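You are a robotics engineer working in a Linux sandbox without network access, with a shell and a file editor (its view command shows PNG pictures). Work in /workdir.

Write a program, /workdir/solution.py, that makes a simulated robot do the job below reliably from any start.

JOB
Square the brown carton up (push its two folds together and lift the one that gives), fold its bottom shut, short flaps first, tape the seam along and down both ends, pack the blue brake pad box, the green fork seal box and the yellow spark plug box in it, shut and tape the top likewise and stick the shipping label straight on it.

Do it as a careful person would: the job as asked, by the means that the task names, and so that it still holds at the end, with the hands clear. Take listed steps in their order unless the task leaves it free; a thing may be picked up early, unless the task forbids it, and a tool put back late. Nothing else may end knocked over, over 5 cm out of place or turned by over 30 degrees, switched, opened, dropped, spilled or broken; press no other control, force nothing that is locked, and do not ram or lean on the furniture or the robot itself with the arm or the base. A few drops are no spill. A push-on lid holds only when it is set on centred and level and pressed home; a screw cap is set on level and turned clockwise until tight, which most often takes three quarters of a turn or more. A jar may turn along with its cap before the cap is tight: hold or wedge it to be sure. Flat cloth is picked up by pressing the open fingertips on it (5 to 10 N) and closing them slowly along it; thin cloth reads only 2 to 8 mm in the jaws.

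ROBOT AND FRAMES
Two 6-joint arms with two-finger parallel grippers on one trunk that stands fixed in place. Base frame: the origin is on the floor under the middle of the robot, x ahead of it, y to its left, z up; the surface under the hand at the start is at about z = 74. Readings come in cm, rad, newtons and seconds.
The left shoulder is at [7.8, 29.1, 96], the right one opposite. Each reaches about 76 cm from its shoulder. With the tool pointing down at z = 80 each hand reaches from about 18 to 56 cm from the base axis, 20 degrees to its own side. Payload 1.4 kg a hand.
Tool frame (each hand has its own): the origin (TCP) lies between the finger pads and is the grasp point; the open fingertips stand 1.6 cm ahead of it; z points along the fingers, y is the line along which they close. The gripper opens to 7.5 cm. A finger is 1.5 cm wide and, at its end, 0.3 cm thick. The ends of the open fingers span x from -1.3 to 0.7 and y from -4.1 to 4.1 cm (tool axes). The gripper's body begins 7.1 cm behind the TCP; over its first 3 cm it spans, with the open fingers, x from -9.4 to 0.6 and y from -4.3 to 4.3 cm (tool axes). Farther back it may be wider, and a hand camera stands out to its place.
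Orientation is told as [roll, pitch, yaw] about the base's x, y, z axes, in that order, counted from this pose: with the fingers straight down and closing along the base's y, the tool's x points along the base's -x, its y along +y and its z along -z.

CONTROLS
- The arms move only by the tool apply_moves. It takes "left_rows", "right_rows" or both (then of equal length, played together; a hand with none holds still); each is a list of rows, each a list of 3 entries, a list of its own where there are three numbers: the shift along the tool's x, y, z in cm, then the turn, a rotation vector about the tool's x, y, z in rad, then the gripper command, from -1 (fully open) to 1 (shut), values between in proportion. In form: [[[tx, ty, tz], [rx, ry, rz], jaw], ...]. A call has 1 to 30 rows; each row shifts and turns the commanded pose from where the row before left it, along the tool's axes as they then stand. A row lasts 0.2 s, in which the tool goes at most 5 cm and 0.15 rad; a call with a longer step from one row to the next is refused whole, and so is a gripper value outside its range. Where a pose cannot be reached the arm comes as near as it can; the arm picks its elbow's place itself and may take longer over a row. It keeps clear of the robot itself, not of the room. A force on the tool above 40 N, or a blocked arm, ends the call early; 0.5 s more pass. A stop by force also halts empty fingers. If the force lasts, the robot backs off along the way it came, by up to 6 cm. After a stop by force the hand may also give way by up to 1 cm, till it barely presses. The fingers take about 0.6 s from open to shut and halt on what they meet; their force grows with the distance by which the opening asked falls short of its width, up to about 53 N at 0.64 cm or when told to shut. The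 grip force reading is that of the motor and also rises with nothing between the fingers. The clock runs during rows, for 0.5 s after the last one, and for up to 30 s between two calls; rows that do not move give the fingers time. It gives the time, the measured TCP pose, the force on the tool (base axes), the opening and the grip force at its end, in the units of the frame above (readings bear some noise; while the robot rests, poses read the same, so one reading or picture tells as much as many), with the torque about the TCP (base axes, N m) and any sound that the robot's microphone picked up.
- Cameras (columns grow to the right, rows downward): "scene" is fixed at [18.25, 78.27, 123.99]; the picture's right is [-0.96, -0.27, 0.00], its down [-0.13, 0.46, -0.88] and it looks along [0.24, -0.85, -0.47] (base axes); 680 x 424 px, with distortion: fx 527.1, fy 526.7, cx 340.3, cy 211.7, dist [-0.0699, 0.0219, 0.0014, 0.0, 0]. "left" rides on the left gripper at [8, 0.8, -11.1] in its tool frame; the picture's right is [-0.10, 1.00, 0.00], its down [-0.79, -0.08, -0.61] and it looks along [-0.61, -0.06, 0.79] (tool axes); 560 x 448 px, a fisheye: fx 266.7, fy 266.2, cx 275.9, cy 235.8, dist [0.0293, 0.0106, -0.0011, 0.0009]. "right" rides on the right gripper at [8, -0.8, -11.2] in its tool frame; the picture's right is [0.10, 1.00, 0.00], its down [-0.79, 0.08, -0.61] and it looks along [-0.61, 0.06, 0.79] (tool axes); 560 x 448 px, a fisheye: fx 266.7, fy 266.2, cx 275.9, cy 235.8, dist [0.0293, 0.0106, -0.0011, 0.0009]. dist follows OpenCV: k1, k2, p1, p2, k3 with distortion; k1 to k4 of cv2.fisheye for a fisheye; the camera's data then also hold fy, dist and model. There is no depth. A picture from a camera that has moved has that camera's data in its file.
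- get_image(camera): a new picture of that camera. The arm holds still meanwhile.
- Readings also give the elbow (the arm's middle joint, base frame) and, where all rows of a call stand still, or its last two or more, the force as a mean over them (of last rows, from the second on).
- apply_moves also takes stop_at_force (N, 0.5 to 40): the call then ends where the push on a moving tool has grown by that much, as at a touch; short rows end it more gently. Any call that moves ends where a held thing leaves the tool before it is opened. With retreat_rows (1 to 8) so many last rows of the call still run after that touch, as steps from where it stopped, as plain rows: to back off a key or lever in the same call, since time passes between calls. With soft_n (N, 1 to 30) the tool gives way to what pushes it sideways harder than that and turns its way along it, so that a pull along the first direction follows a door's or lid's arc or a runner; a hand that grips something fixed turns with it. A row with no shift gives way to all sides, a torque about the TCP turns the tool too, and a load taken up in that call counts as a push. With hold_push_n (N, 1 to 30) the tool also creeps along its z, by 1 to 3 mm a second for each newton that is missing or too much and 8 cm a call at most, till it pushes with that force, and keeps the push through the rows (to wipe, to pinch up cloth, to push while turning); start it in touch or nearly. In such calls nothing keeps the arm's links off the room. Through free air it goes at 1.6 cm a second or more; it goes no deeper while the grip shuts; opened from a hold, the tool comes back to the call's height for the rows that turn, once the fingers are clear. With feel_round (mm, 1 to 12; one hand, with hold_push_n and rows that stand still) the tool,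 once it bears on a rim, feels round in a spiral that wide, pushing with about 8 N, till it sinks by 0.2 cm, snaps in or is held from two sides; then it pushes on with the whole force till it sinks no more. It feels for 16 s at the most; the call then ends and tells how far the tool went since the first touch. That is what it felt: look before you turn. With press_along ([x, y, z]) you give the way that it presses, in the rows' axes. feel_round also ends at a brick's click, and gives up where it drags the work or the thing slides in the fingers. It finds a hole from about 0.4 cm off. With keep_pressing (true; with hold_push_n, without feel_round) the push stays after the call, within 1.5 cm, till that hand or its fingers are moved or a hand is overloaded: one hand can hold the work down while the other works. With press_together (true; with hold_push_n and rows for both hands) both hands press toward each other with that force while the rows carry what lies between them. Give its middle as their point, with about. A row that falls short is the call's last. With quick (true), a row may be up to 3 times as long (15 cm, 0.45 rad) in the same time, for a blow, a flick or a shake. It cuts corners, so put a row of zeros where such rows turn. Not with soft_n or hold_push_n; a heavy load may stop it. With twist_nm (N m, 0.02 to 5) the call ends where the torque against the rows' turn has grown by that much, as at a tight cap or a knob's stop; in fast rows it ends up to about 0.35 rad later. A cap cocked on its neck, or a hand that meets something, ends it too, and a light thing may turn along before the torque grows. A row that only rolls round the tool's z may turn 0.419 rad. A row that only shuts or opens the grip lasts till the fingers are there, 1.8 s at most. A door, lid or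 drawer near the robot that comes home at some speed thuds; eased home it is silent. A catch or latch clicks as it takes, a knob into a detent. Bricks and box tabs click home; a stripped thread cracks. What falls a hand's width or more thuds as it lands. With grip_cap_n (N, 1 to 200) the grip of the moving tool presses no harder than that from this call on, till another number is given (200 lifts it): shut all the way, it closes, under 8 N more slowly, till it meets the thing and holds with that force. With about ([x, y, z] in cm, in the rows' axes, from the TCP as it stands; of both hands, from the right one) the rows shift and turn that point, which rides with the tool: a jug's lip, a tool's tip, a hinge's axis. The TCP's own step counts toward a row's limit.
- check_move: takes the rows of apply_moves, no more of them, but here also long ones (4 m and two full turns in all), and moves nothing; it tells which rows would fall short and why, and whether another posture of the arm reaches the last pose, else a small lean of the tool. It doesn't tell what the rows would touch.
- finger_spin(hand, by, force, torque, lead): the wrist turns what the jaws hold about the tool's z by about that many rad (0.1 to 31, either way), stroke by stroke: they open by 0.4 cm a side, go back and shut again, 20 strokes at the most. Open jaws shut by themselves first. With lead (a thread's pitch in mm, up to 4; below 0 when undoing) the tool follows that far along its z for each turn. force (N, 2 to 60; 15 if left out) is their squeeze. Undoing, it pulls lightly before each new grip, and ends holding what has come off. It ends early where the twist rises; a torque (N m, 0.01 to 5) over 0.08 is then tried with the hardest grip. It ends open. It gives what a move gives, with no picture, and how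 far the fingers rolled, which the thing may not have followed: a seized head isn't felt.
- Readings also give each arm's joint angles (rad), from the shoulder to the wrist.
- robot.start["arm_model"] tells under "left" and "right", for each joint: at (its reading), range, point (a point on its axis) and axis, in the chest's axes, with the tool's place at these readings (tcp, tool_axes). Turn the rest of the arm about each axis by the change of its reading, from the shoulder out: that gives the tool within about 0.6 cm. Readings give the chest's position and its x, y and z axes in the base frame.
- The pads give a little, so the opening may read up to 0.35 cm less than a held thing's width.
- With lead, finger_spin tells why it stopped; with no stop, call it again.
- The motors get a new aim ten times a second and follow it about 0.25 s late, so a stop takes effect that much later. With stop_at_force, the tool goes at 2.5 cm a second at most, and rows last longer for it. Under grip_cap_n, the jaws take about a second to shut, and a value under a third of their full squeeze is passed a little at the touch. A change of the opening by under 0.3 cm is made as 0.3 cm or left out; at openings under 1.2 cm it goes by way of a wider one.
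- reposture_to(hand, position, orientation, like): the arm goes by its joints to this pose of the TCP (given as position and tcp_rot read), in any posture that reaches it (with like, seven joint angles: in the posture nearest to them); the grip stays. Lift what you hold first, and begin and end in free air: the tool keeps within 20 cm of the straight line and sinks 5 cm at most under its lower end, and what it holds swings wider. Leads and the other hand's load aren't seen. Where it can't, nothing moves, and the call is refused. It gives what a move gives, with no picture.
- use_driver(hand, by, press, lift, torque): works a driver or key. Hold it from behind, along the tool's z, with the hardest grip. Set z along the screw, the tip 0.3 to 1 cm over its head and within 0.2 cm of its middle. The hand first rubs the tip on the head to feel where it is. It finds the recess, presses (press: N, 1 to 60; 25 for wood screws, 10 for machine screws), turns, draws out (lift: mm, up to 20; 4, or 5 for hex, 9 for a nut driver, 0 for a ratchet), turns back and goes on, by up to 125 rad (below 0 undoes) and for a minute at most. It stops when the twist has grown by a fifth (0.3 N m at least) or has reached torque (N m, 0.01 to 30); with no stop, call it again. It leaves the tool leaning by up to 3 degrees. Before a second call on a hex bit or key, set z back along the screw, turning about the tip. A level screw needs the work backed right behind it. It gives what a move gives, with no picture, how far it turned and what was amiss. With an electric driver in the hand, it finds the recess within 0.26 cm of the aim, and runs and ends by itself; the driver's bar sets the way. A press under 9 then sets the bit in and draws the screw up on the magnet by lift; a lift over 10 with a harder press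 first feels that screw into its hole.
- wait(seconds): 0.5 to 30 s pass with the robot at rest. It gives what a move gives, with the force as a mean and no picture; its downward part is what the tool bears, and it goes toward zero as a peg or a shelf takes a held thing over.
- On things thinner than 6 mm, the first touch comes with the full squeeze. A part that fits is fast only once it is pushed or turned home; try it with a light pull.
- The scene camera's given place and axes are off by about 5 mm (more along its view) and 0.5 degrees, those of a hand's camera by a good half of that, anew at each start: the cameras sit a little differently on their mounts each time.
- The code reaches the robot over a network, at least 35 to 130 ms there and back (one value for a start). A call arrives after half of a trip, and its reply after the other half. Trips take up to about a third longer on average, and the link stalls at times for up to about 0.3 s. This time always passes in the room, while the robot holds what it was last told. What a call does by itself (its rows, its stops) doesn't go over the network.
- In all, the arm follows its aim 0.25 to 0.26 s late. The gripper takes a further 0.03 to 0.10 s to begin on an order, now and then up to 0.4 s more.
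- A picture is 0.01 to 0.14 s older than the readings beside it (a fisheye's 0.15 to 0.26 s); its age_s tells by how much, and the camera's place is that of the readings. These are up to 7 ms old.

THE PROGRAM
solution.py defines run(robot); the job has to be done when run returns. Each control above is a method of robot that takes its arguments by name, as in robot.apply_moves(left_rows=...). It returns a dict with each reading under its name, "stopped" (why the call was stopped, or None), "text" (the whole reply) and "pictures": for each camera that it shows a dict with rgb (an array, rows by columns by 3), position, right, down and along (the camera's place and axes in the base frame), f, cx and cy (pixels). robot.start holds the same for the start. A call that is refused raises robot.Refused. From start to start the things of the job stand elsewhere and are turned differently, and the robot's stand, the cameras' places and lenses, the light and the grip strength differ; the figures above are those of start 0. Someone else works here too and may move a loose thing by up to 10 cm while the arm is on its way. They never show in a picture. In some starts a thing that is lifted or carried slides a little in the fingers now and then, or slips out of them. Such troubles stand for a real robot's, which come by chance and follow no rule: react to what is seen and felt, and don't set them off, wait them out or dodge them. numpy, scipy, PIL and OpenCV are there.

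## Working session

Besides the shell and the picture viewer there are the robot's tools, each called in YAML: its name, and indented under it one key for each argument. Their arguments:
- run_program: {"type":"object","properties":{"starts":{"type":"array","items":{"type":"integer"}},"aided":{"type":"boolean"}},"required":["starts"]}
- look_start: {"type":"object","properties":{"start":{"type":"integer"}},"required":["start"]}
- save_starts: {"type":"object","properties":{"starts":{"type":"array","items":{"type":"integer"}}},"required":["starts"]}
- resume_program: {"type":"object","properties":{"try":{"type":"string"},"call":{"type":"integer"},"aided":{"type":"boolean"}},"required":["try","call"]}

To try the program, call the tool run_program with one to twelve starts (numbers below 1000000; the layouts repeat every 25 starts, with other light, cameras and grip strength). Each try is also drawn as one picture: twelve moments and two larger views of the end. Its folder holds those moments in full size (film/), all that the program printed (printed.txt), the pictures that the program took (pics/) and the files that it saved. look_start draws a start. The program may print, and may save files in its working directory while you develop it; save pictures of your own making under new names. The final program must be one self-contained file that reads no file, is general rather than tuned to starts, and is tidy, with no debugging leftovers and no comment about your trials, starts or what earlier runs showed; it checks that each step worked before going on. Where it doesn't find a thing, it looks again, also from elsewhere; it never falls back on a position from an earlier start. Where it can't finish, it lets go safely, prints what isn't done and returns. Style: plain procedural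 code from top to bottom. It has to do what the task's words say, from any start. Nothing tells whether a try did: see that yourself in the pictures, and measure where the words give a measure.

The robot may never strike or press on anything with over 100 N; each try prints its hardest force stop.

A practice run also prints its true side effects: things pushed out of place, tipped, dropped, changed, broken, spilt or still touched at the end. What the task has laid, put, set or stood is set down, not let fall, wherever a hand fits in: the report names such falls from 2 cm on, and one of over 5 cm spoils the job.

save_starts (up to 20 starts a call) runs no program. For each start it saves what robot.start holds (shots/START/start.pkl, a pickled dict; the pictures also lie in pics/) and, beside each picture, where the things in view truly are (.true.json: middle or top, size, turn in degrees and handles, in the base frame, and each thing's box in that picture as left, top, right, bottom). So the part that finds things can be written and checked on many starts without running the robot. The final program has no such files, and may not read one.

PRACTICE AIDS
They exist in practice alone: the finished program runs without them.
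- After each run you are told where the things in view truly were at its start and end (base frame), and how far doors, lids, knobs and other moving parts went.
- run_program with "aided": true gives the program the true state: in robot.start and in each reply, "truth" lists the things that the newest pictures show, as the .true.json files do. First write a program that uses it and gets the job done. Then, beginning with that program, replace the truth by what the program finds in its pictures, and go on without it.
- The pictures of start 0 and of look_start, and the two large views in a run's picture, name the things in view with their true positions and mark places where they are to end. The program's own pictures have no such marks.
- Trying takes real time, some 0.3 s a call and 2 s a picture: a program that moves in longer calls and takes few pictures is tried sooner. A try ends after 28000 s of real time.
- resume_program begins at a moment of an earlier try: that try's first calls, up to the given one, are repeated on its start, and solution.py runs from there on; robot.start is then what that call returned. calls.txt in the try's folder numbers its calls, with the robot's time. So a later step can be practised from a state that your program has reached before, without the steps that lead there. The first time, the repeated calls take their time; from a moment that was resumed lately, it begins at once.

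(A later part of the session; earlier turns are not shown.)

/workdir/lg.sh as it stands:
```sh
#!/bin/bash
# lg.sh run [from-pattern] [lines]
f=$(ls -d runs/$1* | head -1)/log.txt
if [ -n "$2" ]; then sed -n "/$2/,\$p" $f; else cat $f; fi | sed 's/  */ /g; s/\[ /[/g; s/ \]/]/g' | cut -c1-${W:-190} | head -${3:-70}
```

```bash
cd /workdir && W=230 ./lg.sh 098_start206 "checkpoint ready" 40; echo; W=230 ./lg.sh 098_start217 "checkpoint ready" 30
```

```text
checkpoint ready call 92
== square_up
carton [0.21 0.04 0.32 1.26] [0.99 1. 1.] [0.99 0.99 0.99] err [-0.13 -0.6 -0.11] spread 0.10 sq 2.0
decide hold the left fold [25.86 27.25] 1.0
decide slide the carton [37.79 31.04] 1.0
decide lift the right fold [27.86] -0.12
decide bend the walls [31.4 49.29] 1.0
carton [-0.12 0.08 -0.43 1.3] [0.95 0.99 0.93] [0.98 0.98 0.98] err [-0.25 -0.52 -0.1] spread 0.17 sq 2.0
in #113 [53.2, -26.2, 74.2] -91.0 0 lw=2 L[49.4 -15.7 74.] e[-0.5 0.3 -0.4] F[-4 11 6] g0.0 d3.2/3 R[49. -53.4 74.8] e[-0.3 1. -0.1] F[2 -6 -1] g1.2 d2.4/4
F #114 [53.0, -26.5, 74.5] -90.0 2 lw=2 L[49.3 -15.9 74.1] e[-0.6 0.1 -0.4] F[-2 10 2] g0.0 d7.9/13 R[49. -52.9 75.3] e[-0.4 1.5 0.2] F[3 -8 0] g1.3 d7.7/16
a8 #115 [51.6, -30.7, 74.2] -79.0 0 lw=2 L[44. -26.3 78.7] e[-5.9 -10.3 4.2] F[-3 4 2] g0.0 d0.6/2 R[47.6 -42. 80.3] e[-1.7 12.2 3.8] F[-3 2 -1] g1.3 d0.9/1
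a18 #116 [51.6, -30.7, 74.2] -79.0 0 lw=2 L[44.2 -26.1 78.6] e[-5.7 -10.1 4.2] F[-5 5 0] g0.0 d1.1/1 R[47.3 -42. 81.] e[-2.1 11.6 2.] F[5 -4 -1] g1.3 d0.8/2
TROUBLE a finger slipped off the carton's fold
== square_up
carton [0.03 -3.75 11.09 1.07] [0.97 1. 1.] [0.98 0.99 1.] err [-0.21 -0.67 -0.13] spread 0.10 sq 2.0
decide hold the left fold [21.42 30.85] 1.0
decide slide the carton [28.6 34.68] 1.0
decide lift the right fold [63.6] -2.8
TROUBLE there is no room to lift the right fold
== square_up
carton [-0.02 -0.05 -0.14 1.12] [0.99 1. 1.] [0.98 0.99 1.] err [-0.24 -0.72 -0.13] spread 0.11 sq 2.0
decide hold the left fold [21.05 31.27] 1.0
decide slide the carton [28.23 35.1] 1.0
decide lift the right fold [63.68] -2.73
TROUBLE there is no room to lift the right fold
== square_up
carton [-0.01 0. 0.08 1.15] [1. 1. 1.] [0.98 0.99 0.99] err [-0.25 -0.71 -0.12] spread 0.10 sq 2.0
decide hold the left fold [21.05 31.24] 1.0
decide slide the carton [28.04 35.17] 1.0
decide lift the right fold [63.56] -2.79
TROUBLE there is no room to lift the right fold
FAILED square there is no room to lift the right fold

checkpoint ready call 96
== square_up
carton [0.2 -0.03 0.04 1.24] [0.86 1. 1.] [0.95 0.98 0.99] err [-0.05 -0.12 -0.11] spread 0.09 sq 2.0
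decide hold the left fold [16.11 29.79] 1.0
decide slide the carton [27.64 37.8] 1.0
decide lift the right fold [22.77] 0.68
decide bend the walls [33.6 49.84] 1.0
carton [-0.21 0.11 -0.33 1.46] [0.99 1. 1.] [0.93 0.98 0.99] err [-0.26 -0.01 -0.08] spread 0.13 sq 2.0
in #116 [48.2, -26.2, 74.2] -91.0 0 lw=2 L[45.2 -15.2 74.4] e[-0.3 0.3 0.] F[-8 10 7] g0.0 d2.9/3 R[44.7 -53.1 74.6] e[-0.4 0.8 -0.3] F[1 -8 -1] g1.2 d2.5/4
F #117 [48.1, -26.1, 74.2] -91.0 0 lw=2 L[45.1 -15.1 74.4] e[-0.3 0.4 -0.] F[-9 21 9] g0.0 d7.3/14 R[44.7 -53.2 74.8] e[-0.4 0.7 -0.3] F[0 -13 -1] g1.2 d8.4/18
a8 #118 [48.1, -26.1, 74.8] -91.0 3 lw=2 L[45.1 -15. 74.3] e[-0.3 0.5 -0.] F[-5 25 8] g0.0 d11.4/22 R[44.8 -53.1 76.7] e[-0.3 0.7 0.3] F[1 -20 0] g1.1 d11.7/27
a18 #119 [48.1, -26.1, 75.2] -91.0 5 lw=2 L[45.1 -15.1 74.3] e[-0.3 0.5 -0.] F[-7 24 10] g0.0 d9.9/19 R[44.8 -52.9 78.2] e[-0.3 0.3 -0.7] F[0 -19 -1] g1.1 d10.7/23
a32 #120 [48.2, -26.0, 76.3] -90.0 11 lw=2 L[45.1 -15.1 74.4] e[-0.3 0.4 -0.] F[-4 16 10] g0.0 d6.5/12 R[45. -52.2 82.1] e[-0.1 -0.5 -0.2] F[2 -16 2] g1.2 d8.2/18
a48 #121 [47.3, -30.3, 74.2] -82.0 0 lw=2 L[43. -19.5 74.8] e[-2.4 -4. 0.5] F[-2 1 1] g0.0 d1.6/2 R[44.2 -43.7 85.5] e[-0.9 5.2 0.1] F[3 -3 0] g1.3 d0.8/1
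TROUBLE a finger slipped off the carton's fold
== square_up
carton [0.48 -3.36 8.25 1.] [0.8 1. 1.] [0.95 0.99 1.] err [-0.1 -0.17 -0.14] spread 0.11 sq 2.0
decide hold the left fold [15. 30.] 1.0
decide slide the carton [25.23 37.66] 1.0
decide lift the right fold [44.48] -0.97
TROUBLE there is no room to lift the right fold
== square_up
carton [0.01 0.03 0. 1.08] [0.8 1. 1.] [0.95 0.99 1.] err [-0.09 -0.14 -0.13] spread 0.10 sq 2.0
decide hold the left fold [15. 30.] 1.0
decide slide the carton [26.49 36.71] 1.0
decide lift the right fold [44.38] -0.95
TROUBLE there is no room to lift the right fold
== square_up
carton [-0.06 -0.05 -0.06 1.05] [0.8 1. 1.] [0.95 0.99 0.99] err [-0.15 -0.19 -0.14] spread 0.10 sq 2.0
decide hold the left fold [15. 30.] 1.0
```

```bash
cd /workdir && cat src/b_arm.py
```

```text
# ---------------------------------------------------------------- the arms

LIMITS = np.array([[-2.583, 3.019], [-1.536, 2.059], [0.035, 3.054], [-1.536, 1.536], [0.035, 3.107], [-2.059, 2.059]])
UPPER, FORE, CRANK = 26.4, math.hypot(24.5, 6.0), math.atan2(6.0, 24.5)
STIFFNESS = vec(80, 80, 80, 10, 10, 10)                     # of the motors, N m per rad
FLEX = np.radians([0.05, 0.045, 0.08, 0.32, 0.6, 0.5])      # behind the motors, rad per N m
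BACKLASH = np.radians([0.16, 0.08, 0.04, 0.03, 0.08, 0.09])
SAG = np.radians([0, -0.1, -0.2, 0, 0, 0])
TIP = vec(-0.2, 0, 1.6)
OPEN = 7.5


class S:
    """What the program keeps between its steps."""
    robot = last = None
    cal = {}    # per camera: errors of the arm's base (6), its joints (6) and the camera's mount (6)
    cmd = {}    # pose last commanded, as the motors count it
    aim = {}    # true pose last wanted
    lag = {}    # side of each joint's friction band, -1 to 1
    trim = {}   # joint offsets that make up for what is left of the sag
    push = {}   # force that the hand is to exert, and where (tool axes)
    load = {}   # weight that the hand carries, and where (tool axes)
    gap = {}    # opening last asked for
    held = {}   # points of what the hand carries (tool axes)
    thing = {}  # name of what the hand carries
    room = {}   # blocks of each thing to keep clear of
    white = {}  # tint of the bench in each camera
    eye = {}    # a picture by each hand's camera, for planning where to look from
    spot = {}   # x, y and heading of each loose thing where it was last seen or set down
    size = {}   # length, width and height of each box as it lies
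    heard = []  # sounds since the list was last emptied
    grip = None             # where and how the carried thing is held
    place = shape = None    # the carton's pose; its corner angle and the angles of its lower and upper flaps


def side_of(hand):
    return 1 if hand == "left" else -1


def fk(hand, q):
    """Tool pose as the motors count it, and the six joints' points and axes."""
    s = side_of(hand)
    p, R, points, axes = vec(6, 30 * s, 96), np.eye(3), [], []
    for axis, angle, link in zip((-s * EZ, EY, EY, EY, s * EX, s * EZ), np.degrees(q) - (0, 0, 90, 90, 90, 0),
                                 ((2, 0, 0), (0, 0, UPPER), (24.5, 0, 6), (0, 0, -7.4), (0, 0, 0), (-4.4, 0, -16.63))):
        points.append(p)
        axes.append(R @ axis)
        R = R @ turn(axis * angle)
        p = p + R @ link
    return p, R @ DOWN, np.array(points), np.array(axes)


def ik(hand, p, R):
    """Joint angles for a pose as the motors count it, and their margin to the limits (below 0: out of reach)."""
    s = side_of(hand)
    w = p - R @ vec(4.4, 0, 16.63) - vec(6, 30 * s, 96)
    yaw = math.atan2(w[1], w[0])
    M = rot(EZ, -deg(yaw)) @ R @ DOWN
    pitch, side, roll = math.atan2(M[0, 2], M[2, 2]), -math.asin(np.clip(M[1, 2], -1, 1)), math.atan2(M[1, 0], M[1, 1])
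    r, h = math.hypot(w[0], w[1]) - 2 + 7.4 * math.sin(pitch), w[2] + 7.4 * math.cos(pitch)
    d = math.hypot(r, h)
    bend = math.acos(np.clip((d * d - UPPER**2 - FORE**2) / (2 * UPPER * FORE), -1, 1))
    lift = math.atan2(r, h) - math.atan2(FORE * math.sin(bend), UPPER + FORE * math.cos(bend))
    q = vec(-s * yaw, lift, bend + CRANK, pitch - lift - bend - CRANK + math.pi, math.pi / 2 + s * side, s * roll)
    return q, min(np.min(q - LIMITS[:, 0]), np.min(LIMITS[:, 1] - q), (UPPER + FORE - d) / 10, (math.hypot(w[0], w[1]) - 3) / 15)


def torques(hand, q, force, point):
    """Joint torques (N m) of a force at a point of the tool."""
    p, R, points, axes = fk(hand, q)
    return (np.cross(p + R @ point - points, force) * axes).sum(1) / 100


def weight(hand, q):
    """Joint torques (N m) of the arm's own weight."""
    p, R, points, axes = fk(hand, q)
    masses = [(1.47, points[1:3].mean(0), 2), (0.98, points[2:4].mean(0), 3), (0.47, points[3], 3),
              (0.4, points[4], 4), (0.8, p + R @ vec(-3, 0, -9), 6)]
    return sum((np.cross(c - points, -0.0981 * m * EZ) * axes).sum(1) * (np.arange(6) < n) for m, c, n in masses)


def friction(q):
    """How far each joint trails its aim; it grows with the weight that the joint bears."""
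    fore, hand = math.sin(q[1] + q[2] - CRANK), math.sin(q[1] + q[2] + q[3] - math.pi)
    return np.radians([0.38, 0.3 + 0.11 * abs(6.2 * math.sin(q[1]) + 5.2 * fore - 1.1 * hand), 0.8, 0.6 + 0.5 * abs(hand), 0.75, 0.65])


def effort(hand, q, push=None):
    """Joint torques that the hand's push and its load call for."""
    force, point = S.push[hand] if push is None else push
    return torques(hand, q, force, point) + torques(hand, q, S.load[hand][0] * EZ, S.load[hand][1])


def bent(hand, q):
    """Motor angles plus the give of the parts behind the motors."""
    return q + FLEX * (weight(hand, q) - effort(hand, q)) - BACKLASH * S.lag[hand]


def calibrated(hand, q, cal):
    """True tool pose for joint angles q."""
    p, R = fk(hand, q + np.radians(cal[6:12]))[:2]
    base, tilt = vec(6, 30 * side_of(hand), 96), turn(cal[3:6])
    return base + cal[:3] + tilt @ (p - base), tilt @ R


def solve(hand, goal):
    """Joint angles for a true tool pose, and their margin to the limits."""
    cal = S.cal[hand]
    base, tilt = vec(6, 30 * side_of(hand), 96), turn(cal[3:6])
    q, margin = ik(hand, base + tilt.T @ (goal[0] - cal[:3] - base), tilt.T @ goal[1])
    q = q - np.radians(cal[6:12])
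    return q, min(margin, np.min(q - LIMITS[:, 0]), np.min(LIMITS[:, 1] - q))


def reading(hand, reply=None):
    reply = reply or S.last
    return np.array(reply[hand + "_position"], float), Rotation.from_euler("xyz", reply[hand + "_tcp_rot"]).as_matrix() @ DOWN


def joints(hand):
    return bent(hand, ik(hand, *reading(hand))[0])


def pose(hand):
    return calibrated(hand, joints(hand), S.cal[hand])


def where(hand, point=TIP):
    p, R = pose(hand)
    return p + R @ point


def opening(hand):
    return S.last[hand + "_finger_gap"]


def hand_parts(goal, gap):
    """The hand as convex sets of points: two fingers, the body, the wrist and the camera."""
    def cuts(*rows):
        return np.array([(x, y, z) for z, xs, ys in rows for x in xs for y in ys], float)
    g, w = gap / 2, 5.9 - 0.15 * gap
    finger = cuts((1.6, (-1.0, 0.6), (g, g + 0.3)), (-1, (-2.6, 0.7), (g, g + 0.75)), (-6.6, (-8.0, 0.7), (g, g + 2.6)))
    parts = [finger, finger * (1, -1, 1), cuts((-7.1, (-9.4, 0.6), (-w, w)), (-10.1, (-9.4, 0.6), (-w, w))),
             cuts((-10, (-7.4, -1.4), (-3, 3)), (-19.5, (-7.4, -1.4), (-3, 3))),
             cuts((-9.8, (7.3, 10.5), (-2.3, 2.3)), (-13.5, (-1.4, 10.5), (-2.3, 2.3)))]
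    return [goal[0] + part @ goal[1].T for part in parts]


def skeleton(hand, q):
    """The arm as a line through its shoulder, elbow, crank and two wrist joints to the wrist's motor."""
    points, axes = fk(hand, q)[2:]
    crank = points[2] + rot(axes[2], deg(CRANK) - 90) @ (points[3] - points[2]) * 6 / FORE
    return np.array([*points[1:3], crank, *points[3:5], points[4] + 7 * side_of(hand) * axes[4] + 0.2 * (points[3] - points[4])])


def arm_parts(hand):
    """The arm's links as convex sets of points."""
    points = skeleton(hand, joints(hand) + np.radians(S.cal[hand][6:12])) + S.cal[hand][:3]
    ball = 4.6 * np.vstack([np.eye(3), -np.eye(3), unit(np.array(np.meshgrid(*[(-1, 1)] * 3)).reshape(3, -1).T)])
    return [np.vstack([a + ball, b + ball]) for a, b in zip(points, points[1:])]


# ---------------------------------------------------------------- moving

def resync(hand):
    """Take the measured pose as the commanded one, as the robot does when it is blocked."""
    S.lag[hand], S.trim[hand], S.push[hand] = np.zeros(6), np.zeros(6), (np.zeros(3), TIP)
    S.cmd[hand], S.aim[hand] = reading(hand), pose(hand)


def regain(hand):
    """Make the commanded pose known again after the arm has fallen short of it."""
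    try:
        place, R = reading(hand)
        S.last = S.robot.reposture_to(hand=hand, position=S.last[hand + "_position"], orientation=S.last[hand + "_tcp_rot"])
        resync(hand)
        S.cmd[hand] = place, R
    except S.robot.Refused:
        resync(hand)


def carry(hand, name, points=np.zeros((0, 3)), load=(0.0, TIP)):
    S.thing[hand], S.held[hand], S.load[hand] = name, points, load


def begin(robot):
    S.robot, S.last = robot, robot.start
    S.cal["scene"] = np.zeros(18)
    for hand in HANDS:
        S.cal[hand] = np.r_[0, 0, 0, 0, -1.0, np.zeros(13)]
        S.gap[hand] = min(OPEN, opening(hand))
        carry(hand, None)
        resync(hand)


def commands(hand, path, push):
    """Commanded poses for a path of true ones: each joint is aimed past its friction, sag and load."""
    before, (f0, point) = solve(hand, S.aim[hand])[0], S.push[hand]
    forces = push if np.ndim(push) == 2 else np.linspace(f0, f0 if push is None else push, len(path) + 1)[1:]
    solved = [solve(hand, goal) for goal in path]
    if min(margin for _, margin in solved) < 0.005:
        log("REACH", hand, *min(((q, m, g[0]) for (q, m), g in zip(solved, path)), key=lambda s: s[1]))
        raise Trouble(f"a place is out of the {hand} hand's reach")
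    out = []
    for (q, _), force in zip(solved, forces):
        S.push[hand] = (force, point)
        S.lag[hand] = np.clip(S.lag[hand] + (q - before) / rad(0.25), -1, 1)
        S.trim[hand] = S.trim[hand] * np.exp(-np.abs(q - before) / rad(8))
        before = q
        c = 2 * q - bent(hand, q) + S.lag[hand] * friction(q) + SAG + S.trim[hand] + effort(hand, q) / STIFFNESS
        c = np.clip(c, LIMITS[:, 0] + 0.01, LIMITS[:, 1] - 0.01)
        c[2] = max(c[2], CRANK + 0.12)
        out.append(fk(hand, c)[:2])
    S.aim[hand] = path[-1]
    return out


def leading(hand, goal, force):
    """The pose to aim for so that the soft arm stands at goal and its fingertips exert a force."""
    q = solve(hand, goal)[0]
    return calibrated(hand, q + torques(hand, q, force, TIP) * (1 / STIFFNESS + FLEX), S.cal[hand])


def bearable(hand, goal, force, lead=7.5):
    """The force, cut down so that the arm does not count as blocked for trailing its aim at the end of a call."""
    return force * min(1, lead / norm(leading(hand, goal, force)[0] - goal[0]))


def play(paths, push=None, gap=None, lenient=0, **options):
    """Run a path of true poses for one hand or both, going over to the given pushes and openings.
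    If lenient, it goes on that many times after a stop that has left the hands on their way, pushing a little less."""
    push, gap = push or {}, gap or {}
    n = max(len(path) for path in paths.values())
    aims = {h: (path + [path[-1]] * n)[:n] for h, path in paths.items()}
    gaps = {h: np.linspace(S.gap[h], gap.get(h, S.gap[h]), n + 1)[1:] for h in paths}
    track = {h: [(S.cmd[h], S.aim[h], 0)] for h in paths}
    cmds = {h: commands(h, aims[h], push.get(h)) for h in paths}
    S.gap.update(gap)
    rows = {h: [] for h in paths}
    for i in range(n):
        k = max(steps(S.cmd[h], cmds[h][i], 4.85, 8.3) for h in paths)
        for h in paths:
            for q, Q in line(S.cmd[h], cmds[h][i], k):
                p, R = S.cmd[h]
                t, w = (R.T @ (q - p)).round(2), np.radians(turn_of(R.T @ Q)).round(3)
                t, w = t * (norm(t) > 0.045), w * (norm(w) > 0.0025)
                rows[h].append([t.tolist(), w.tolist(), float(1 - 2 * gaps[h][i] / OPEN)])
                S.cmd[h] = (p + R @ t, R @ turn(np.degrees(w)))
                track[h].append((S.cmd[h], aims[h][i], i))
    for k in range(0, len(rows[h]), 30):
        S.last = S.robot.apply_moves(**{h + "_rows": r[k:k + 30] for h, r in rows.items()}, **options)
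        log_reply()
        S.heard += re.findall(r"rip|snap|thud", "".join(re.findall(r"heard.*", S.last["text"])))
        if "out of reach" in S.last["text"]:
            for h in paths:
                regain(h)
            raise Trouble("an arm fell short of its way")
        if S.last["stopped"]:
            found = re.search(r"row (\d+)", S.last["stopped"])
            end, wanted = min(k + (int(found.group(1)) if found else 30), len(rows[h])), dict(S.push)
            for h in paths:
                if S.thing[h] and "left the tool" in S.last["stopped"]:
                    S.spot[S.thing[h]], lenient = vec(*where(h)[:2], 0), 0
                    carry(h, None)
                if "measured one" in S.last["stopped"]:
                    resync(h)
                else:
                    S.cmd[h], S.aim[h], _ = min(track[h][k:end + 1], key=lambda t: norm(t[0][0] - reading(h)[0]))
            ahead = {h: aims[h][track[h][end][2]:] for h in paths}
            if not lenient or max(norm(pose(h)[0] - ahead[h][0][0]) for h in paths) > 2.5:
                raise Trouble("a move was " + S.last["stopped"])
            S.push.update({h: (0.85 * wanted[h][0], wanted[h][1]) for h in paths})
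            return play({h: ahead[h] + ahead[h][-1:] for h in paths}, lenient=lenient - 1, **options)


def move(v=4.0, n=1, push=None, gap=None, lenient=0, **goals):
    """Go in a straight line, at v cm a row and in at least n rows."""
    n = max(n, *(steps(S.aim[h], goal, v, min(6.5, 2 + 2 * v)) for h, goal in goals.items()))
    play({h: line(S.aim[h], goal, n) for h, goal in goals.items()}, push, gap, lenient)


def swing(gap=None, **goals):
    """Go through free air by the joints."""
    ends = {h: (solve(h, S.aim[h])[0], solve(h, goal)[0]) for h, goal in goals.items()}
    n = max(int(np.abs(b - a).max() / 0.085) + 2 for a, b in ends.values())
    play({h: [calibrated(h, a + (b - a) * i / n, S.cal[h]) for i in range(1, n)] + [goals[h]] * 2
          for h, (a, b) in ends.items()}, gap=gap)


def stay(*hands, n=3, push=None, gap=None, **options):
    play({h: [S.aim[h]] * n for h in hands}, push, gap, **options)


def settle(*hands, tol=0.15, rounds=3):
    """Trim away what the hands have fallen short of their aims."""
    for _ in range(rounds):
        todo = [h for h in hands if norm(pose(h)[0] - S.aim[h][0]) > tol or norm(turn_of(pose(h)[1].T @ S.aim[h][1])) > 6 * tol]
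        if not todo:
            return
        for h in todo:
            short = solve(h, S.aim[h])[0] - joints(h)
            off = np.abs(short) > np.radians([0.12, 0.12, 0.15, 0.25, 0.25, 0.5])
            S.trim[h] = np.where(off & (S.lag[h] * np.sign(short) > 0.9), S.trim[h] + 0.8 * short, S.trim[h])
            S.lag[h] = np.where(off, np.sign(short), S.lag[h])
        stay(*todo, n=2)


def rest(seconds):
    S.last = S.robot.wait(seconds=seconds)


def miss(hand):
    """How far the point that pushes is from where it should be."""
    return where(hand, S.push[hand][1]) - within(S.aim[hand], *S.push[hand][1])


def shut(hand, force, thinnest, thickest):
    """Close the fingers; is something of this thickness between them?"""
    stay(hand, n=7, gap={hand: 0}, grip_cap_n=force)
    stay(hand)
    return thinnest <= opening(hand) <= thickest
```

```bash
cd /workdir && cat src/c_plan.py src/d_find.py
```

```text
# ---------------------------------------------------------------- planning

ROBOT = [block((-15, 15.5), (-40, 40), (60, 89)), block((-8, 5), (-5, 5), (89, 170))]
SHOULDER = {"left": block((3, 9), (27, 33), (89, 98)), "right": block((3, 9), (-33, -27), (89, 98))}
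PARK = {"left": (vec(27, 36, 100), tool(15, 15)), "right": (vec(27, -44, 100), tool(-25, 15))}


def filled(parts, step):
    """Points all through convex sets of points."""
    points = np.vstack([np.linspace(a, b, int(norm(b - a) / 0.7) + 2) for part in parts for i, a in enumerate(part) for b in part[:i]])
    return points[np.unique(np.round(points / step), axis=0, return_index=True)[1]]


@functools.lru_cache(None)
def skin(gap):
    """Points all over the hand, in the tool's axes."""
    parts = hand_parts((np.zeros(3), np.eye(3)), gap)
    return np.vstack([filled(parts[:2], 1.3), filled(parts[2:], 2.0), *parts])


def figure(hand, goal, gap=None):
    """Points of the arm and the hand (as it is, or empty at this opening); the thickness at each; the room wanted round each;
    the margin to the joints' limits."""
    q, margin = solve(hand, goal)
    knees = skeleton(hand, q)
    gap, held = (max(S.gap[hand], opening(hand) * bool(S.thing[hand])), S.held[hand]) if gap is None else (gap, S.held[hand][:0])
    own = np.vstack([skin(round(gap, 1)), held])
    arm = np.vstack([np.linspace(a, b, n) for a, b, n in zip(knees, knees[1:], (9, 2, 9, 3, 2))])
    wanted = np.r_[np.clip((1.6 - own[:, 2]) / 7, 0.25, 1.5), np.full(len(arm), 2.0)]
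    wanted[len(own) - len(held):len(own)] = 1.0
    return np.vstack([goal[0] + own @ goal[1].T, arm]), np.r_[np.zeros(len(own)), np.full(len(arm), 4.0)], wanted, margin


def other(hand):
    return HANDS[hand == "left"]


def surroundings(*but):
    return ROBOT + [b for name, blocks in S.room.items() if name not in but for b in blocks]


def ease(hand, goal, blocks, gap=None, beside=None, touching=False, passing=False):
    """How freely the arm stands at a pose: 1 or more is ample, below 0 it is out of reach or hits something.
    Where it is touching, the fingertips do not count; where it is only passing, the joints' limits do not."""
    points, thick, wanted, margin = figure(hand, goal, gap)
    if margin < 0.03:
        return (margin - 0.03) * 10 - 1
    keep = wanted > 0.25 if touching else wanted > 0
    points, thick, wanted = points[keep], thick[keep], wanted[keep]
    near = [b for b in blocks if norm(b[0] - goal[0]) < norm(b[2]) + 45] or ROBOT
    free = min(((clearance(points, near) - thick) / wanted).min(), (margin - 0.03) / 0.22 + 9 * passing,
               (clearance(points[thick == 0], [SHOULDER[hand]]).min() - 3.5) / 2.5)
    if beside is not None:
        mine, theirs = ((np.arange(len(t)) % 2 == 0) | (t > 0) for t in (thick, beside[1]))
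        gaps = cdist(points[mine], beside[0][theirs]) - 1.5 * (thick[mine, None] + beside[1][theirs])
        free = min(free, gaps.min() / 2.5)
    return free


def choose(judge, middle, spread, tries=400, dear=0.1):
    """The numbers near middle for which the worst of the eases that judge yields is best, and that ease."""
    middle, spread, rng = np.array(middle, float), np.array(spread, float), np.random.default_rng(0)
    best, worth, worst = middle, -np.inf, None
    for k in range(tries):
        noise = spread * rng.normal(size=middle.shape) * (k > 0)
        x = middle + noise if k < tries / 3 else best + noise * 0.08 ** (k / tries) * (rng.random(middle.shape) < 0.6)
        cost, low = dear * np.mean(((x - middle) / spread) ** 2), 1.0
        for value in judge(x) if low - cost > worth else ():
            low = min(low, value)
            if low - cost <= worth:
                break
        if low - cost > worth:
            best, worth, worst = x, low - cost, low
    return best, worst


def decide(what, judge, middle, spread, least=-0.3):
    x, worst = choose(judge, middle, spread)
    log("decide", what, x, round(float(worst), 2))
    if worst < least:
        raise Trouble(f"there is no room to {what}")
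    return x


def mate(hand):
    return figure(other(hand), S.aim[other(hand)])


def plan(what, hand, pose_at, keys, blocks_at, gap_at, seeds, spread):
    """Plan how a hand goes through pose_at(numbers, t), with numbers chosen at the keys of t, the first key first.
    The search begins at each of the seeds. Gives route(t)."""
    spread, blocks_at, beside = np.array(spread, float), functools.lru_cache(None)(blocks_at), mate(hand)
    free = lambda x, t: ease(hand, pose_at(x, t), blocks_at(t), gap_at(t), beside, touching=True)
    low, found = -np.inf, None
    for first in sorted((choose(lambda x: [free(x, keys[0])], seed, spread, 200) for seed in seeds), key=lambda f: -f[1]):
        chosen, worst = {}, 1.0
        for t in keys:
            near = min(chosen, key=lambda k: abs(k - t), default=t)
            start = chosen.get(near, first[0])
            chosen[t], value = choose(lambda x: (free(*a) for a in ((x, t), ((x + start) / 2, (t + near) / 2))), start, spread / 1.5, 300)
            worst = min(worst, value)
        low, found = max((low, found), (worst, chosen), key=lambda f: f[0])
        if low > 0.7:
            break
    log("plan", what, round(float(low), 2), *[f"{t:.0f}:{found[t].round().astype(int).tolist()}" for t in sorted(found)])
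    if low < -0.2:
        raise Trouble(f"there is no room to {what}")
    ts = sorted(found)
    return lambda t: pose_at(vec(*(np.interp(t, ts, column) for column in np.array([found[k] for k in ts]).T)), t)


def leaning(x):
    """Tool axes from a tilt about x, a tilt about y and a heading."""
    return turn((x[0], x[1], 0)) @ tool(x[2])


def outward(hand, place, pitch, *more, spins=(0, 90, -90)):
    """Seeds for leaning that point a hand away from its shoulder."""
    yaw = heading(place - (6, 30 * side_of(hand), 0))
    return [vec(pitch * sin(yaw), -pitch * cos(yaw), yaw + spin, *more) for spin in spins]


def travel(hand, goal, gap=None):
    """Go through free air to a pose, round whatever stands in the way."""
    blocks, beside = surroundings(), mate(hand)
    gaps = {None, gap}
    q0, q1 = solve(hand, S.aim[hand])[0], solve(hand, goal)[0]
    free = lambda q: min(ease(hand, calibrated(hand, q, S.cal[hand]), blocks, g, beside, passing=True) for g in gaps)
    e0, e1 = free(q0), free(q1)
    if solve(hand, goal)[1] < 0.01:
        log("REACH", hand, q1, goal[0])
        raise Trouble(f"a place is out of the {hand} hand's reach")

    def clear(a, b):
        n = int(np.abs(b - a).max() / 0.06) + 2
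        for t in sorted(np.arange(1, n) / n, key=lambda t: (t * 7.3) % 1):
            q = a + (b - a) * t
            if free(q) < min(1.2, e0 - 0.05 + 3 * np.abs(q - q0).max(), e1 - 0.05 + 3 * np.abs(q - q1).max()):
                return False
        return True

    rng, trees = np.random.default_rng(0), ([[q0]], [[q1]])
    way = [q0, q1] if clear(q0, q1) else None
    for k in range(1500 * (way is None)):
        mine, theirs = trees[k % 2], trees[1 - k % 2]
        branch = mine[rng.integers(len(mine))]
        q = branch[-1] + rng.normal(size=6) * vec(0.2, 0.3, 0.25, 0.3, 0.3, 0.5) * rng.uniform(0.3, 1.6)
        if np.all((q > LIMITS[:, 0] + 0.1) & (q < LIMITS[:, 1] - 0.1)) and q[2] > CRANK + 0.3 and free(q) > 1.2 and clear(branch[-1], q):
            mine.append(branch + [q])
            near = min(theirs, key=lambda b: norm(b[-1] - q))
            if clear(q, near[-1]):
                way = (mine[-1] + near[::-1])[::1 - 2 * (k % 2)]
                break
    if way is None:
        raise Trouble(f"the {hand} hand finds no free way")
    i = 1
    while i < len(way) - 1:
        i += 1 if not clear(way[i - 1], way[i + 1]) else 0 * len(way.pop(i))
    path = [calibrated(hand, q, S.cal[hand]) for a, b in zip(way, way[1:])
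            for q in np.linspace(a, b, int(np.abs(b - a).max() / 0.075) + 3)[1:]]
    play({hand: path + [goal]}, gap=None if gap is None else {hand: gap})


def make_room(hand, *goals):
    """Park the other hand if it is in the way of these poses."""
    if min(ease(hand, goal, ROBOT, OPEN, mate(hand)) - ease(hand, goal, ROBOT, OPEN) for goal in goals) < -0.01:
        travel(other(hand), PARK[other(hand)])


def approach(hand, goal, gap=None, point=TIP):
    """Travel to a pose and come to rest there, ready to push with a point of the tool."""
    travel(hand, goal, gap)
    S.push[hand] = (np.zeros(3), point)
    settle(hand)


def let_go():
    """Stop pushing, open the hands that carry nothing, and draw both back a little."""
    for hand in sorted(HANDS, key=opening, reverse=True):
        try:
            p, R = pose(hand)
            move(n=4, push={hand: np.zeros(3)}, gap={} if S.thing[hand] else {hand: min(OPEN, opening(hand) + 2)}, **{hand: (p, R)})
            ways = [(p + far * unit(way), R) for far in (5, 2.5) for way in (-R[:, 2], EZ - R[:, 2], EZ, EZ - EX)]
            move(v=1, **{hand: max(ways, key=lambda goal: min(0.3, ease(hand, goal, surroundings("carton"), None, mate(hand), passing=True)))})
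        except Trouble:
            pass


def attempt(step, *args, tries=4):
    """Do a step; where it goes wrong, let go and begin it afresh."""
    for left in reversed(range(tries)):
        try:
            log("==", step.__name__, *[a for a in args if np.ndim(a) == 0] if not any(isinstance(a, tuple) for a in args) else "")
            return step(*args)
        except Trouble as trouble:
            log("TROUBLE", trouble)
            let_go()
            if not left:
                raise


def foremost(normal, R, gap=0.0):
    """The point of the fingertips that first meets a face (tool axes)."""
    corners = TIP + np.array([(x, y * (gap / 2 + 0.3), 0) for x in (-0.8, 0.8) for y in (-1, 1)])
    heights = corners @ R.T @ normal
    weights = np.exp((heights.min() - heights) / 0.15)
    return weights @ corners / weights.sum()


def fingertips(place, normal, R, gap=0.0):
    """The pose in which the fingertips touch a face at a place."""
    return at(place, R, foremost(normal, R, gap))


# ---------------------------------------------------------------- finding the gun, the boxes and the label

# The gun's axes: origin in its roller, x from the handle to the nose, y toward the roll, z along the roller.
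GUN = [block((-15.7, -5.1), (0.6, 11.1), (-2.9, 2.9)), block((-6, 1.2), (-1.2, 3.5), (-2.9, 2.9)), block((-29.4, -15), (1.9, 4.5), (-1.6, 1.6))]
HUB = vec(-10.4, 5.85, 2.4)
GUN_RED = [block((-29.3, -16.7), (2.15, 4.25), (-1.35, 1.35))] + [(HUB, rot(EZ, a), vec(3.7, 0.72, 0.05)) for a in np.arange(0, 180, 22.5)]
# Each box's hue, sizes and weight.
BOXES = {"blue": (133, vec(9.5, 5.0, 2.8), 1.7), "green": (-151, vec(7.5, 5.6, 2.6), 0.8), "yellow": (-85, vec(9.0, 2.6, 2.6), 0.6)}
TRAY_FLOOR, LABEL_HIGH, LABEL = TABLE + 0.4, TABLE + 7.5, vec(11.4, 7.6)


def refine(cams, fields, blocks, x, z, reaches=(12, 8, 5, 3, 3), step=0.8, hiding=()):
    """x, y and heading of a thing that stands level, and the best share of its outline that a picture shows there."""
    x, shares = fit(lambda x: (carried(upright(*x, z), blocks), cams), x, vec(*x), (1.5, 1.5, 8), fields, reaches, step, hiding)
    return x, shares.max()


def around(x, y, reach):
    return x - reach, x + reach, y - reach, y + reach


def find_gun(cams, zone):
    """x, y and heading of the gun on the bench, or None."""
    fields = [hued(cam, RED, 17) for cam in cams]
    (x, y, yaw), score = best_match([plan_view(cams, fields, TABLE + 3.8, zone)], lambda a, b: [rectangle(a, b, (13, 3), 1.5)], 9, range(0, 180, 5))
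    both = [vec(*within(upright(x, y, a, 0), 22.8, -3.2, 0)[:2], a) for a in (yaw, yaw - 180)]
    hub = lambda x: within(upright(*x, TABLE + 2.9), *HUB) + 2 * np.vstack([np.eye(3), -np.eye(3)]) * (1, 1, 0)
    x = max(both, key=lambda x: sum(sample(field, project(cam, hub(x))).sum() for cam, field in zip(cams, fields)))
    x, share = refine(cams, fields, GUN_RED, x, TABLE + 2.9, (20, 12, 8, 5, 3, 3))
    log("gun", x, round(float(score), 2), round(float(share), 2))
    return x if share > 0.45 else None


def find_tray(cams, zone):
    """The block that the tray and the boxes in it take up."""
    X, Y, value, seen = plan_view(cams, [hued(cam, ORANGE, 12) for cam in cams], TABLE + 1.2, zone)
    count, parts, stats, _ = cv2.connectedComponentsWithStats(np.uint8(seen & (value > 0.5)))
    if count < 2 or stats[1:, 4].max() < 300:
        return None
    part = parts == 1 + stats[1:, 4].argmax()
    (x, y), size, yaw = cv2.minAreaRect(np.float32(np.column_stack([X[part], Y[part]])))
    log("tray", vec(x, y, yaw), vec(*size))
    return vec(x, y, TABLE + 0.7), rot(EZ, yaw), vec(size[0] / 2 + 0.25, size[1] / 2 + 0.25, 0.7)


def brightness(cam):
    """Each pixel's brightness beside the bench's."""
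    light = cam["rgb"][..., 1].astype(np.float32)
    return light / np.percentile(light[(norm(cam["tint"], axis=2) < 0.15) & (cam["free"] > 0) & (light > 90)], 75)


def unlettered(field):
    return cv2.morphologyEx(np.float32(field), cv2.MORPH_CLOSE, np.ones((5, 5)))


def whiteness(cam):
    return np.clip((unlettered(brightness(cam) * (norm(cam["tint"], axis=2) < 0.25)) - 0.5) / 0.6, 0, 1)


def paint(cam, name):
    return unlettered(hued(cam, BOXES[name][0], 14 if name == "yellow" else 25))


def find_box(cam, name, zone, floor=TRAY_FLOOR):
    """x, y and heading of a box and its sizes as it lies, or None. A third of its top is a white band."""
    own = paint(cam, name)
    white, found = whiteness(cam) * (1 - own), []
    for size in (BOXES[name][1], BOXES[name][1][[0, 2, 1]]):
        views = [plan_view([cam], [field], floor + size[2], zone, 0.25) for field in (own, white)]
        pattern = lambda a, b: [rectangle(a, b - size[1] * middle, size[:2] * (1, part), 0.6) for middle, part in ((1 / 6, 2 / 3), (-1 / 3, 1 / 3))]
        found.append((*best_match(views, pattern, 6, range(0, 360, 5)), size))
    x, score, size = max(found, key=lambda f: f[1])
    x, share = refine([cam], [white], [(-size[1] / 3 * EY, np.eye(3), size * (1 / 2, 1 / 6, 0.004))], x, floor + size[2], (7, 4, 3, 3), 0.4)
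    log(name, x, size[1], [round(float(f[1]), 2) for f in found], round(float(share), 2))
    return (x, size) if share > 0.35 and score > 0.4 else None


def find_label(cams, zone):
    """x, y and heading of the label on its dark feeder (away from the end that overhangs), or None."""
    dark = [np.float32(np.clip((0.75 - brightness(cam)) / 0.12, 0, 1) * (norm(cam["tint"], axis=2) < 0.45)) for cam in cams]
    white = [whiteness(cam) for cam in cams]
    pattern = lambda a, b: [rectangle(a, b, (10.4, 6.6), 0), 1.0 * (rectangle(a, b, (12.4, 8.6), 1.4) < 0) * (a > -2.8)]
    x, score = best_match([plan_view(cams, fields, LABEL_HIGH, zone) for fields in (white, dark)], pattern, 10, range(-60, 61, 4))
    x, share = refine(cams, white, [(np.zeros(3), np.eye(3), vec(*LABEL, 0.02) / 2)], x, LABEL_HIGH, (8, 5, 3, 3), 0.5)
    log("label", x, round(float(score), 2), round(float(share), 2))
    return x if share > 0.45 and score > 0.2 else None


# ---------------------------------------------------------------- finding the carton

def cardboard(cam):
    """1 where the picture shows the carton or tape."""
    a, b = cv2.GaussianBlur(cam["tint"], (0, 0), 1.0).transpose(2, 0, 1)
    hue, strength = np.degrees(np.arctan2(b, a)), np.hypot(a, b)
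    ends = np.minimum(hue + 74, np.interp(strength, (0.45, 0.6), (-36, -46)) - hue)
    return np.float32(np.clip(ends / 8 + 0.5, 0, 1) * np.clip((strength - 0.1) / 0.2, 0, 1))


def note_carton(place, shape):
    S.place, S.shape, S.room["carton"] = place, shape, panels(place, *shape)


def with_flaps(shape, angles):
    return shape[0], shape[1], tuple(angles.get(k, a) for k, a in enumerate(shape[2]))


def floppy(shape):
    """Is there no folded flap yet to keep the carton square?"""
    return max(*shape[1], *shape[2]) < 45


def find_carton(cams, place, shape, loose=(), squares=()):
    """The carton's pose and shape near the expected ones, and how well they fit (1: wholly).
    The upper flaps named in loose may stand at other angles, and the corner at any of the angles in squares."""
    fields, hiding = [cardboard(cam) for cam in cams], [b for name in ("feeder", "gun") for b in S.room.get(name, [])]

    def model(x):
        now = with_flaps((x[3], *shape[1:]), dict(zip(loose, x[4:])))
        return resting((place[0] + (x[0], x[1], 0), rot(EZ, x[2]) @ place[1]), now), now

    views = []
    for cam, field in zip(cams, fields):
        v, u = np.nonzero(cam["free"][::9, ::9] > 0.5)
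        dirs = rays(cam, 9.0 * np.column_stack([u, v]))
        keep = np.isfinite(depth(cam["position"], dirs, [(place[0], np.eye(3), vec(30, 34, 16))])) | (norm(cam["position"] - place[0]) < 45)
        keep &= np.isinf(depth(cam["position"], dirs, hiding))
        views.append((cam["position"], dirs[keep], 2 * field[9 * v, 9 * u][keep] - 1, min(1.0, 100 / max(1, np.sum(field[9 * v, 9 * u][keep])))))

    def covered(x):
        now = model(x)
        return [(values[np.isfinite(depth(origin, dirs, panels(now[0], *now[1])))], w) for origin, dirs, values, w in views]

    x = prior = vec(0, 0, 0, shape[0], *(shape[2][k] for k in loose))
    if floppy(shape) and not squares and shape[0] > 45:
        squares = shape[0] + vec(-21, -14, -7, 0, 7, 14, 21)
    worth = lambda x: sum(values.sum() * w for values, w in covered(x)) - 0.15 * norm(x[:3] / (1, 1, 3))
    for size in (4, 2, 1):
        flaps = [(i, [angle - x[i] for angle in (2, 50, 90) if abs(angle - x[i]) > 20]) for i in range(4, len(x))]
        for i, offsets in ((3, np.array(squares) - x[3]), (1, size * np.arange(-3, 4)), (0, size * np.arange(-3, 4)), (2, 2.5 * size * np.arange(-3, 4)), *flaps):
            x = max([x] + [x + d * np.eye(len(x))[i] for d in offsets], key=worth)

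    def build(x):
        now, errors = model(x[:len(prior)]), x[len(prior):].reshape(-1, 3)
        return panels(now[0], *now[1]), [dict(cam, position=cam["position"] + e) for cam, e in zip(cams, errors)]

    start = np.r_[x, np.zeros(3 * len(cams))]
    spread = np.r_[1, 1, 3, 1.5, np.full(len(loose), 6), np.repeat([0.15 if cam["name"] == "scene" else 0.05 for cam in cams], 3)]
    x, shares = fit(build, start, start, spread, fields, (18, 12, 7, 4, 3, 3), hiding=hiding)
    x = x[:len(prior)]
    inside = [np.mean(values > 0) for values, _ in covered(x) if len(values) > 15]
    log("carton", x, shares, np.array(inside), *dev_carton(*model(x)))
    return *model(x), min(np.sort(shares)[-2:].mean() / 0.7, (np.mean(inside or [0]) - 0.6) / 0.3, 1.0)


def survey(loose=(), squares=()):
    """Look at the carton with the scene's camera and with each free hand, from elsewhere if need be."""
    free = [hand for hand in HANDS if not S.thing[hand]]
    for back, high, turned in ((26, 22, 0), (30, 28, 20), (22, 30, -15)):
        for hand in free:
            travel(hand, vantage(hand, corners(*S.room["carton"]), back, high, turned * side_of(hand)), OPEN)
        stay(*HANDS, n=1)
        place, shape, quality = find_carton([look(name) for name in S.cal], S.place, S.shape, loose, squares)
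        if quality > 0.6:
            return note_carton(place, shape)
    raise Trouble("the carton was not found")


def confirm(limit=1.0, least=0.0):
    """Look at the carton from where the hands are, and give up the step if it has moved beyond the limit. A shift under least is not noted."""
    place, shape, quality = find_carton([look(name) for name in S.cal], S.place, S.shape)
    moved = norm(place[0] - S.place[0]) + 0.15 * norm(turn_of(place[1] @ S.place[1].T))
    if quality > 0.6 and moved > least:
        note_carton(place, shape)
        if moved > limit:
            raise Trouble("the carton has moved")
```

```bash
cd /workdir && cat src/f_flaps.py src/y_run.py; cat dev/p1.py
```

```text
# ---------------------------------------------------------------- folding the flaps

ASIDE = -12


def hinge(flap):
    """The middle of an upper flap's hinge, and the direction into the carton there."""
    c, A, s = panels(STAND, *S.shape)[3 * flap]
    return c + s[0] * EZ, A[:, 2]


def carton_with(angles):
    return panels(S.place, *with_flaps(S.shape, angles))


def note_flaps(angles):
    note_carton(S.place, with_flaps(S.shape, angles))


def hold_carton(hand):
    """Pinch the near flap toward the hand's own end and tilt it out of the short flaps' way. Gives the hand's pose by the flap's angle."""
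    s = side_of(hand)
    x = plan_pinch(hand, NEAR, [S.room["carton"], carton_with({NEAR: ASIDE})], 30 * s, (-9.5 * s, -4 * s))
    pose_at = lambda angle, up=0.0: on_flap(carton_with({NEAR: angle}), NEAR, x, up)
    start = S.shape[2][NEAR]
    make_room(hand, pose_at(start), pose_at(start, 4), pose_at(ASIDE))
    approach(hand, pose_at(start, 4), 3.0)
    confirm()
    pinch_flap(hand, pose_at(start))
    stay(hand, push={hand: -3 * EZ}); th('pinch')
    play({hand: [pose_at(angle) for angle in np.linspace(start, ASIDE, 5)[1:]]})
    note_flaps({NEAR: ASIDE}); th('aside')
    return pose_at


def release(hand, pose_at):
    play({hand: [pose_at(angle) for angle in np.linspace(ASIDE, 4, 6)[1:]]})
    move(n=3, push={hand: np.zeros(3)}, **{hand: pose_at(0)})
    stay(hand, gap={hand: 3.0})
    move(v=1, **{hand: pose_at(0, 4)}); th('let go')
    note_flaps({NEAR: 0})


def push_over(hand, flap, route, *angles):
    """Push a short flap through the angles while the other hand holds the carton against it."""
    for a, b in itertools.pairwise(angles):
        level = 2.8 * way(*hinge(flap)[1]) * cos(b)
        force = level - 2.8 * EZ * sin(b)
        play({hand: [route(t) for t in np.linspace(a, b, int((b - a) / 4) + 2)[1:]], other(hand): [S.aim[other(hand)]]},
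             {hand: force, other(hand): -level - 3 * EZ}, lenient=1); th('a%d' % b)
        if miss(hand) @ unit(force) < -2.3 or norm(miss(hand)) > 3.5:
            raise Trouble("a short flap does not give")


def crimp(flap, limit, held):
    """With the right hand astride a short flap's hinge, take the flap down into the carton and pinch it toward its wall,
    so that it springs back to about level. While the carton is held, the flap is first pushed over from upright."""
    left = np.sign(hinge(flap)[1][1])
    gap = lambda angle: np.interp(angle, (90, 123, 135, 152), (7.2, 6.4, 3.8, 2.1))

    def pose_at(x, angle):
        middle, inward = hinge(flap)
        r = np.interp(angle, (50, 90, 123, 135, 152), (6, 5.2, 5.7, 4.5, 3.6))
        aside = np.clip(x[2], 3 if held else -5, 5)
        lean = np.clip(x[1], np.interp(angle, (60, 123), (-15, 5)), 20)
        tip = middle + r * sin(angle) * inward + r * cos(angle) * EZ - aside * EX
        return world(at(tip, tool(heading(left * inward) - np.interp(angle, (30, 70), (102, 90)), x[0], 0, left * lean), TIP + left * gap(angle) / 2 * EY))

    if not held:
        travel("left", PARK["left"])
    fixed = surroundings("carton")
    route = plan("fold a short flap", "right", pose_at, (limit, 123, 90) + (65, 40, -15) * held, lambda a: fixed + carton_with({flap: max(a, 0)}), gap,
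                 [(10, 12, 3.8 if held else 2)], (12, 8, 0.6 if held else 2.5))
    approach("right", route(-15) if held else shifted(route(90), 4 * EZ), gap(0), TIP + left * 3 * EY)
    if held:
        push_over("right", flap, route, -15, 0, 12, 30, 60, 90)
    else:
        confirm()
        move(v=0.6, right=route(90), push=dict(right=-2.3 * EZ)); th('a90')
    for angle in (106, 123, 135, limit):
        move(v=0.6, n=4, right=route(angle), gap=dict(right=gap(angle)), push=dict(right=-2.3 * EZ), lenient=2); th('k%d' % angle)
        if norm(miss("right")) > 2.2:
            raise Trouble("a short flap does not give")
    rest(10)
    move(n=5, right=route(123), gap=dict(right=gap(123)), push=dict(right=np.zeros(3)), lenient=2)
    move(v=1, right=route(90), gap=dict(right=gap(90)), lenient=2)
    move(v=1, right=shifted(route(90), 4 * EZ)); th('free')
    note_flaps({flap: 92})


def fold_right_flap(limit):
    to_work((NEAR, RIGHT))
    holding = hold_carton("left")
    crimp(RIGHT, limit, True)
    release("left", holding)


def push_left_flap(limit=128):
    """The left hand pushes the left flap well over, so that it stays low enough to be crimped."""
    to_work((NEAR,))
    holding = hold_carton("right")

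    def pose_at(x, angle):
        middle, inward = hinge(LEFT)
        out, r = EZ * sin(angle) - inward * cos(angle), np.interp(angle, (30, 70, 120), (6.3, 6.5, 5.5))
        place = middle + r * (inward * sin(angle) + EZ * cos(angle)) + out * BOARD / 2 - np.clip(x[3], 0, 4) * EX
        return world(fingertips(place, out, tool(x[0] - 90, x[1] + np.interp(angle, (0, 60, 128), (82, 55, 38)), x[2])))

    fixed = surroundings("carton")
    route = plan("fold a short flap", "left", pose_at, (limit, 100, 70, 50, 30, -15), lambda a: fixed + carton_with({LEFT: max(a, 0)}), lambda a: 0,
                 [(0, 0, 0, 2), (0, 0, 70, 2), (0, 0, -70, 2)], (12, 8, 35, 0.6))
    approach("left", route(-15), 0)
    push_over("left", LEFT, route, -15, 0, 12, 30, 60, 90, limit)
    rest(10)
    play(dict(left=[route(t) for t in np.linspace(limit, 45, 14)[1:]]), dict(left=np.zeros(3))); th('free')
    note_flaps({LEFT: 75})
    travel("left", PARK["left"])
    release("right", holding)


def crimp_left_flap(limit):
    to_work((NEAR,))
    crimp(LEFT, limit, False)


def crease(flap, limit=84):
    """Pinch a long flap's left end and turn it about its hinge, bearing down on the carton meanwhile."""
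    to_work((FAR, NEAR))
    start = S.shape[2][flap]
    if start > 36:
        return

    def pose_at(x, angle, back=0.0):
        middle, inward = hinge(flap)
        return world(swung(at(middle + x[1] * EY + x[2] * EZ, tool(-90, x[0]), back * EZ), middle, np.cross(EZ, inward), angle))

    fixed, blocks = surroundings("carton"), S.room["carton"]

    def judge(x):
        yield min(10.6 - x[1], x[1] - 9.2, 6.7 - x[2], x[2] - 5.2) * 2
        for angle, back in ((limit, 0), (60, 0), (start, 4.5), (start, 0), (40, 0), (50, 4.5)):
            near = fixed + [blocks[3 * (2 - flap) + 2]] + (blocks[::3] if angle < 70 else [])
            yield 2 * ease("left", pose_at(x, angle, back), near, 3.0 if back else 0.3, touching=True)

    x = decide("crease a long flap", judge, (72, 9.8, 6), (12, 0.4, 0.4), -0.6)
    make_room("left", pose_at(x, start), pose_at(x, limit))
    approach("left", pose_at(x, start, 4.5), 3.5)
    confirm()
    move(v=1, left=pose_at(x, start))
    settle("left")
    if not shut("left", 200, 0.1, 0.8):
        raise Trouble("a long flap is not between the fingers")
    p, R = S.aim["left"]
    S.push["left"] = (np.zeros(3), R.T @ (world((hinge(flap)[0] + x[1] * EY, R))[0] - p))
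    stay("left", push=dict(left=bearable("left", (p, R), -6 * EZ, 4.5))); th('pinch', ['left'])
    for a, b in itertools.pairwise(np.linspace(start, limit, 6)):
        play(dict(left=[pose_at(x, t) for t in np.linspace(a, b, 6)[1:]]), lenient=2); th('a%d' % b, ['left'])
        if miss("left")[2] > 1.4:
            break
    rest(8)
    play(dict(left=[pose_at(x, t) for t in np.linspace(b, 52, 8)[1:]]), dict(left=np.zeros(3)))
    stay("left", gap=dict(left=2.5))
    move(v=1, left=pose_at(x, 52, 4.5)); th('free', ['left'])
    note_flaps({flap: 48})
    survey(loose=(FAR, NEAR))
    if S.shape[2][flap] < 36:
        raise Trouble("a long flap has sprung back")


def fold_flaps(limit):
    attempt(fold_right_flap, limit)
    attempt(push_left_flap)
    attempt(crimp_left_flap, limit)
    attempt(crease, NEAR)
    attempt(crease, FAR)


# ---------------------------------------------------------------- the job

def get_ready():
    """Calibrate, find the things, choose places for the carton, and set the gun down out of its way."""
    flat = calibrate()
    x, y = flat[:2]
    note_carton(lying(*flat, 2), (2, STRAIGHT, STRAIGHT))
    S.room["table"] = [block((x - 20, 120), (-130, 80), (60, TABLE))]
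    S.room["leaflet"] = [block((x + 23, 120), (y - 35, y + 30), (TABLE, TABLE + 24))]
    S.room["unseen"] = [block((x - 20, 120), (-130, 80), (TABLE, TABLE + 8))]
    attempt(seek_supplies, x - 2, y + 30)
    attempt(seek_gun, x + 3, y - 39)
    del S.room["unseen"]
    S.spot["work"], S.spot["turning"] = free_place(max(46, x - 5), -23, 125, 18), free_place(max(44, x - 7), -18, 92, 25)
    S.spot["rest"] = gun_rest(flat); log('spots', *[f'{k} {S.spot[k].round()}' for k in ('work', 'turning', 'gun', 'rest')])
    attempt(move_gun, S.spot["rest"])


def turn_upright():
    attempt(tip_over, 0)
    stand_up()


def label_carton():
    attempt(stick_label)
    check_label()


def tidy_up():
    """Set down a box that is still held, put the gun back and draw the hands clear."""
    for hand in HANDS:
        if S.thing[hand] in BOXES:
            attempt(hand_on, hand, S.thing[hand])
    if "home" in S.spot:
        travel("left", PARK["left"])
        attempt(move_gun, S.spot["home"])
    for hand in HANDS:
        attempt(travel, hand, PARK[hand])


JOB = [("find the things", get_ready),
       ("square the carton up", lambda: attempt(square_up)),
       ("stand it on its top", stand_up),
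       ("fold its bottom shut", lambda: fold_flaps(152)),
       ("tape its bottom", lambda: attempt(tape, 5.8)),
       ("turn it upright", turn_upright),
       *((f"pack the {name} box", functools.partial(attempt, pack, name)) for name in BOXES),
       ("fold its top shut", lambda: fold_flaps(148)),
       ("tape its top", lambda: attempt(tape, 4.9)),
       ("stick the label on", label_carton)]


def run(robot):
    begin(robot)
    for k, (_, step) in enumerate(JOB):
        try:
            step()
        except (Trouble, robot.Refused) as trouble:
            print(f"Stopped, as {trouble}. Not done:", ", ".join(what for what, _ in JOB[k:]))
            let_go()
            break
    try:
        tidy_up()
    except (Trouble, robot.Refused) as trouble:
        print(f"Stopped, as {trouble}. Not done: put the tape gun back and draw the hands clear")

NAMES = 'ready square stand folded taped upright blue green yellow topfolded toptaped label home'.split()


def run(robot):
    todo = dict(zip(NAMES, [s for _, s in JOB] + [tidy_up])); names = NAMES
    if 'CHECKPOINT' in globals():
        restore(robot); names = names[names.index(FROM) + 1:]
    else:
        begin(Counter(robot))
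    for name in names:
        try:
            todo[name]()
        except Trouble as t:
            log('FAILED', name, t); print('FAILED', name, t); return
        checkpoint(name)
        if name == globals().get('STOP'): return
```

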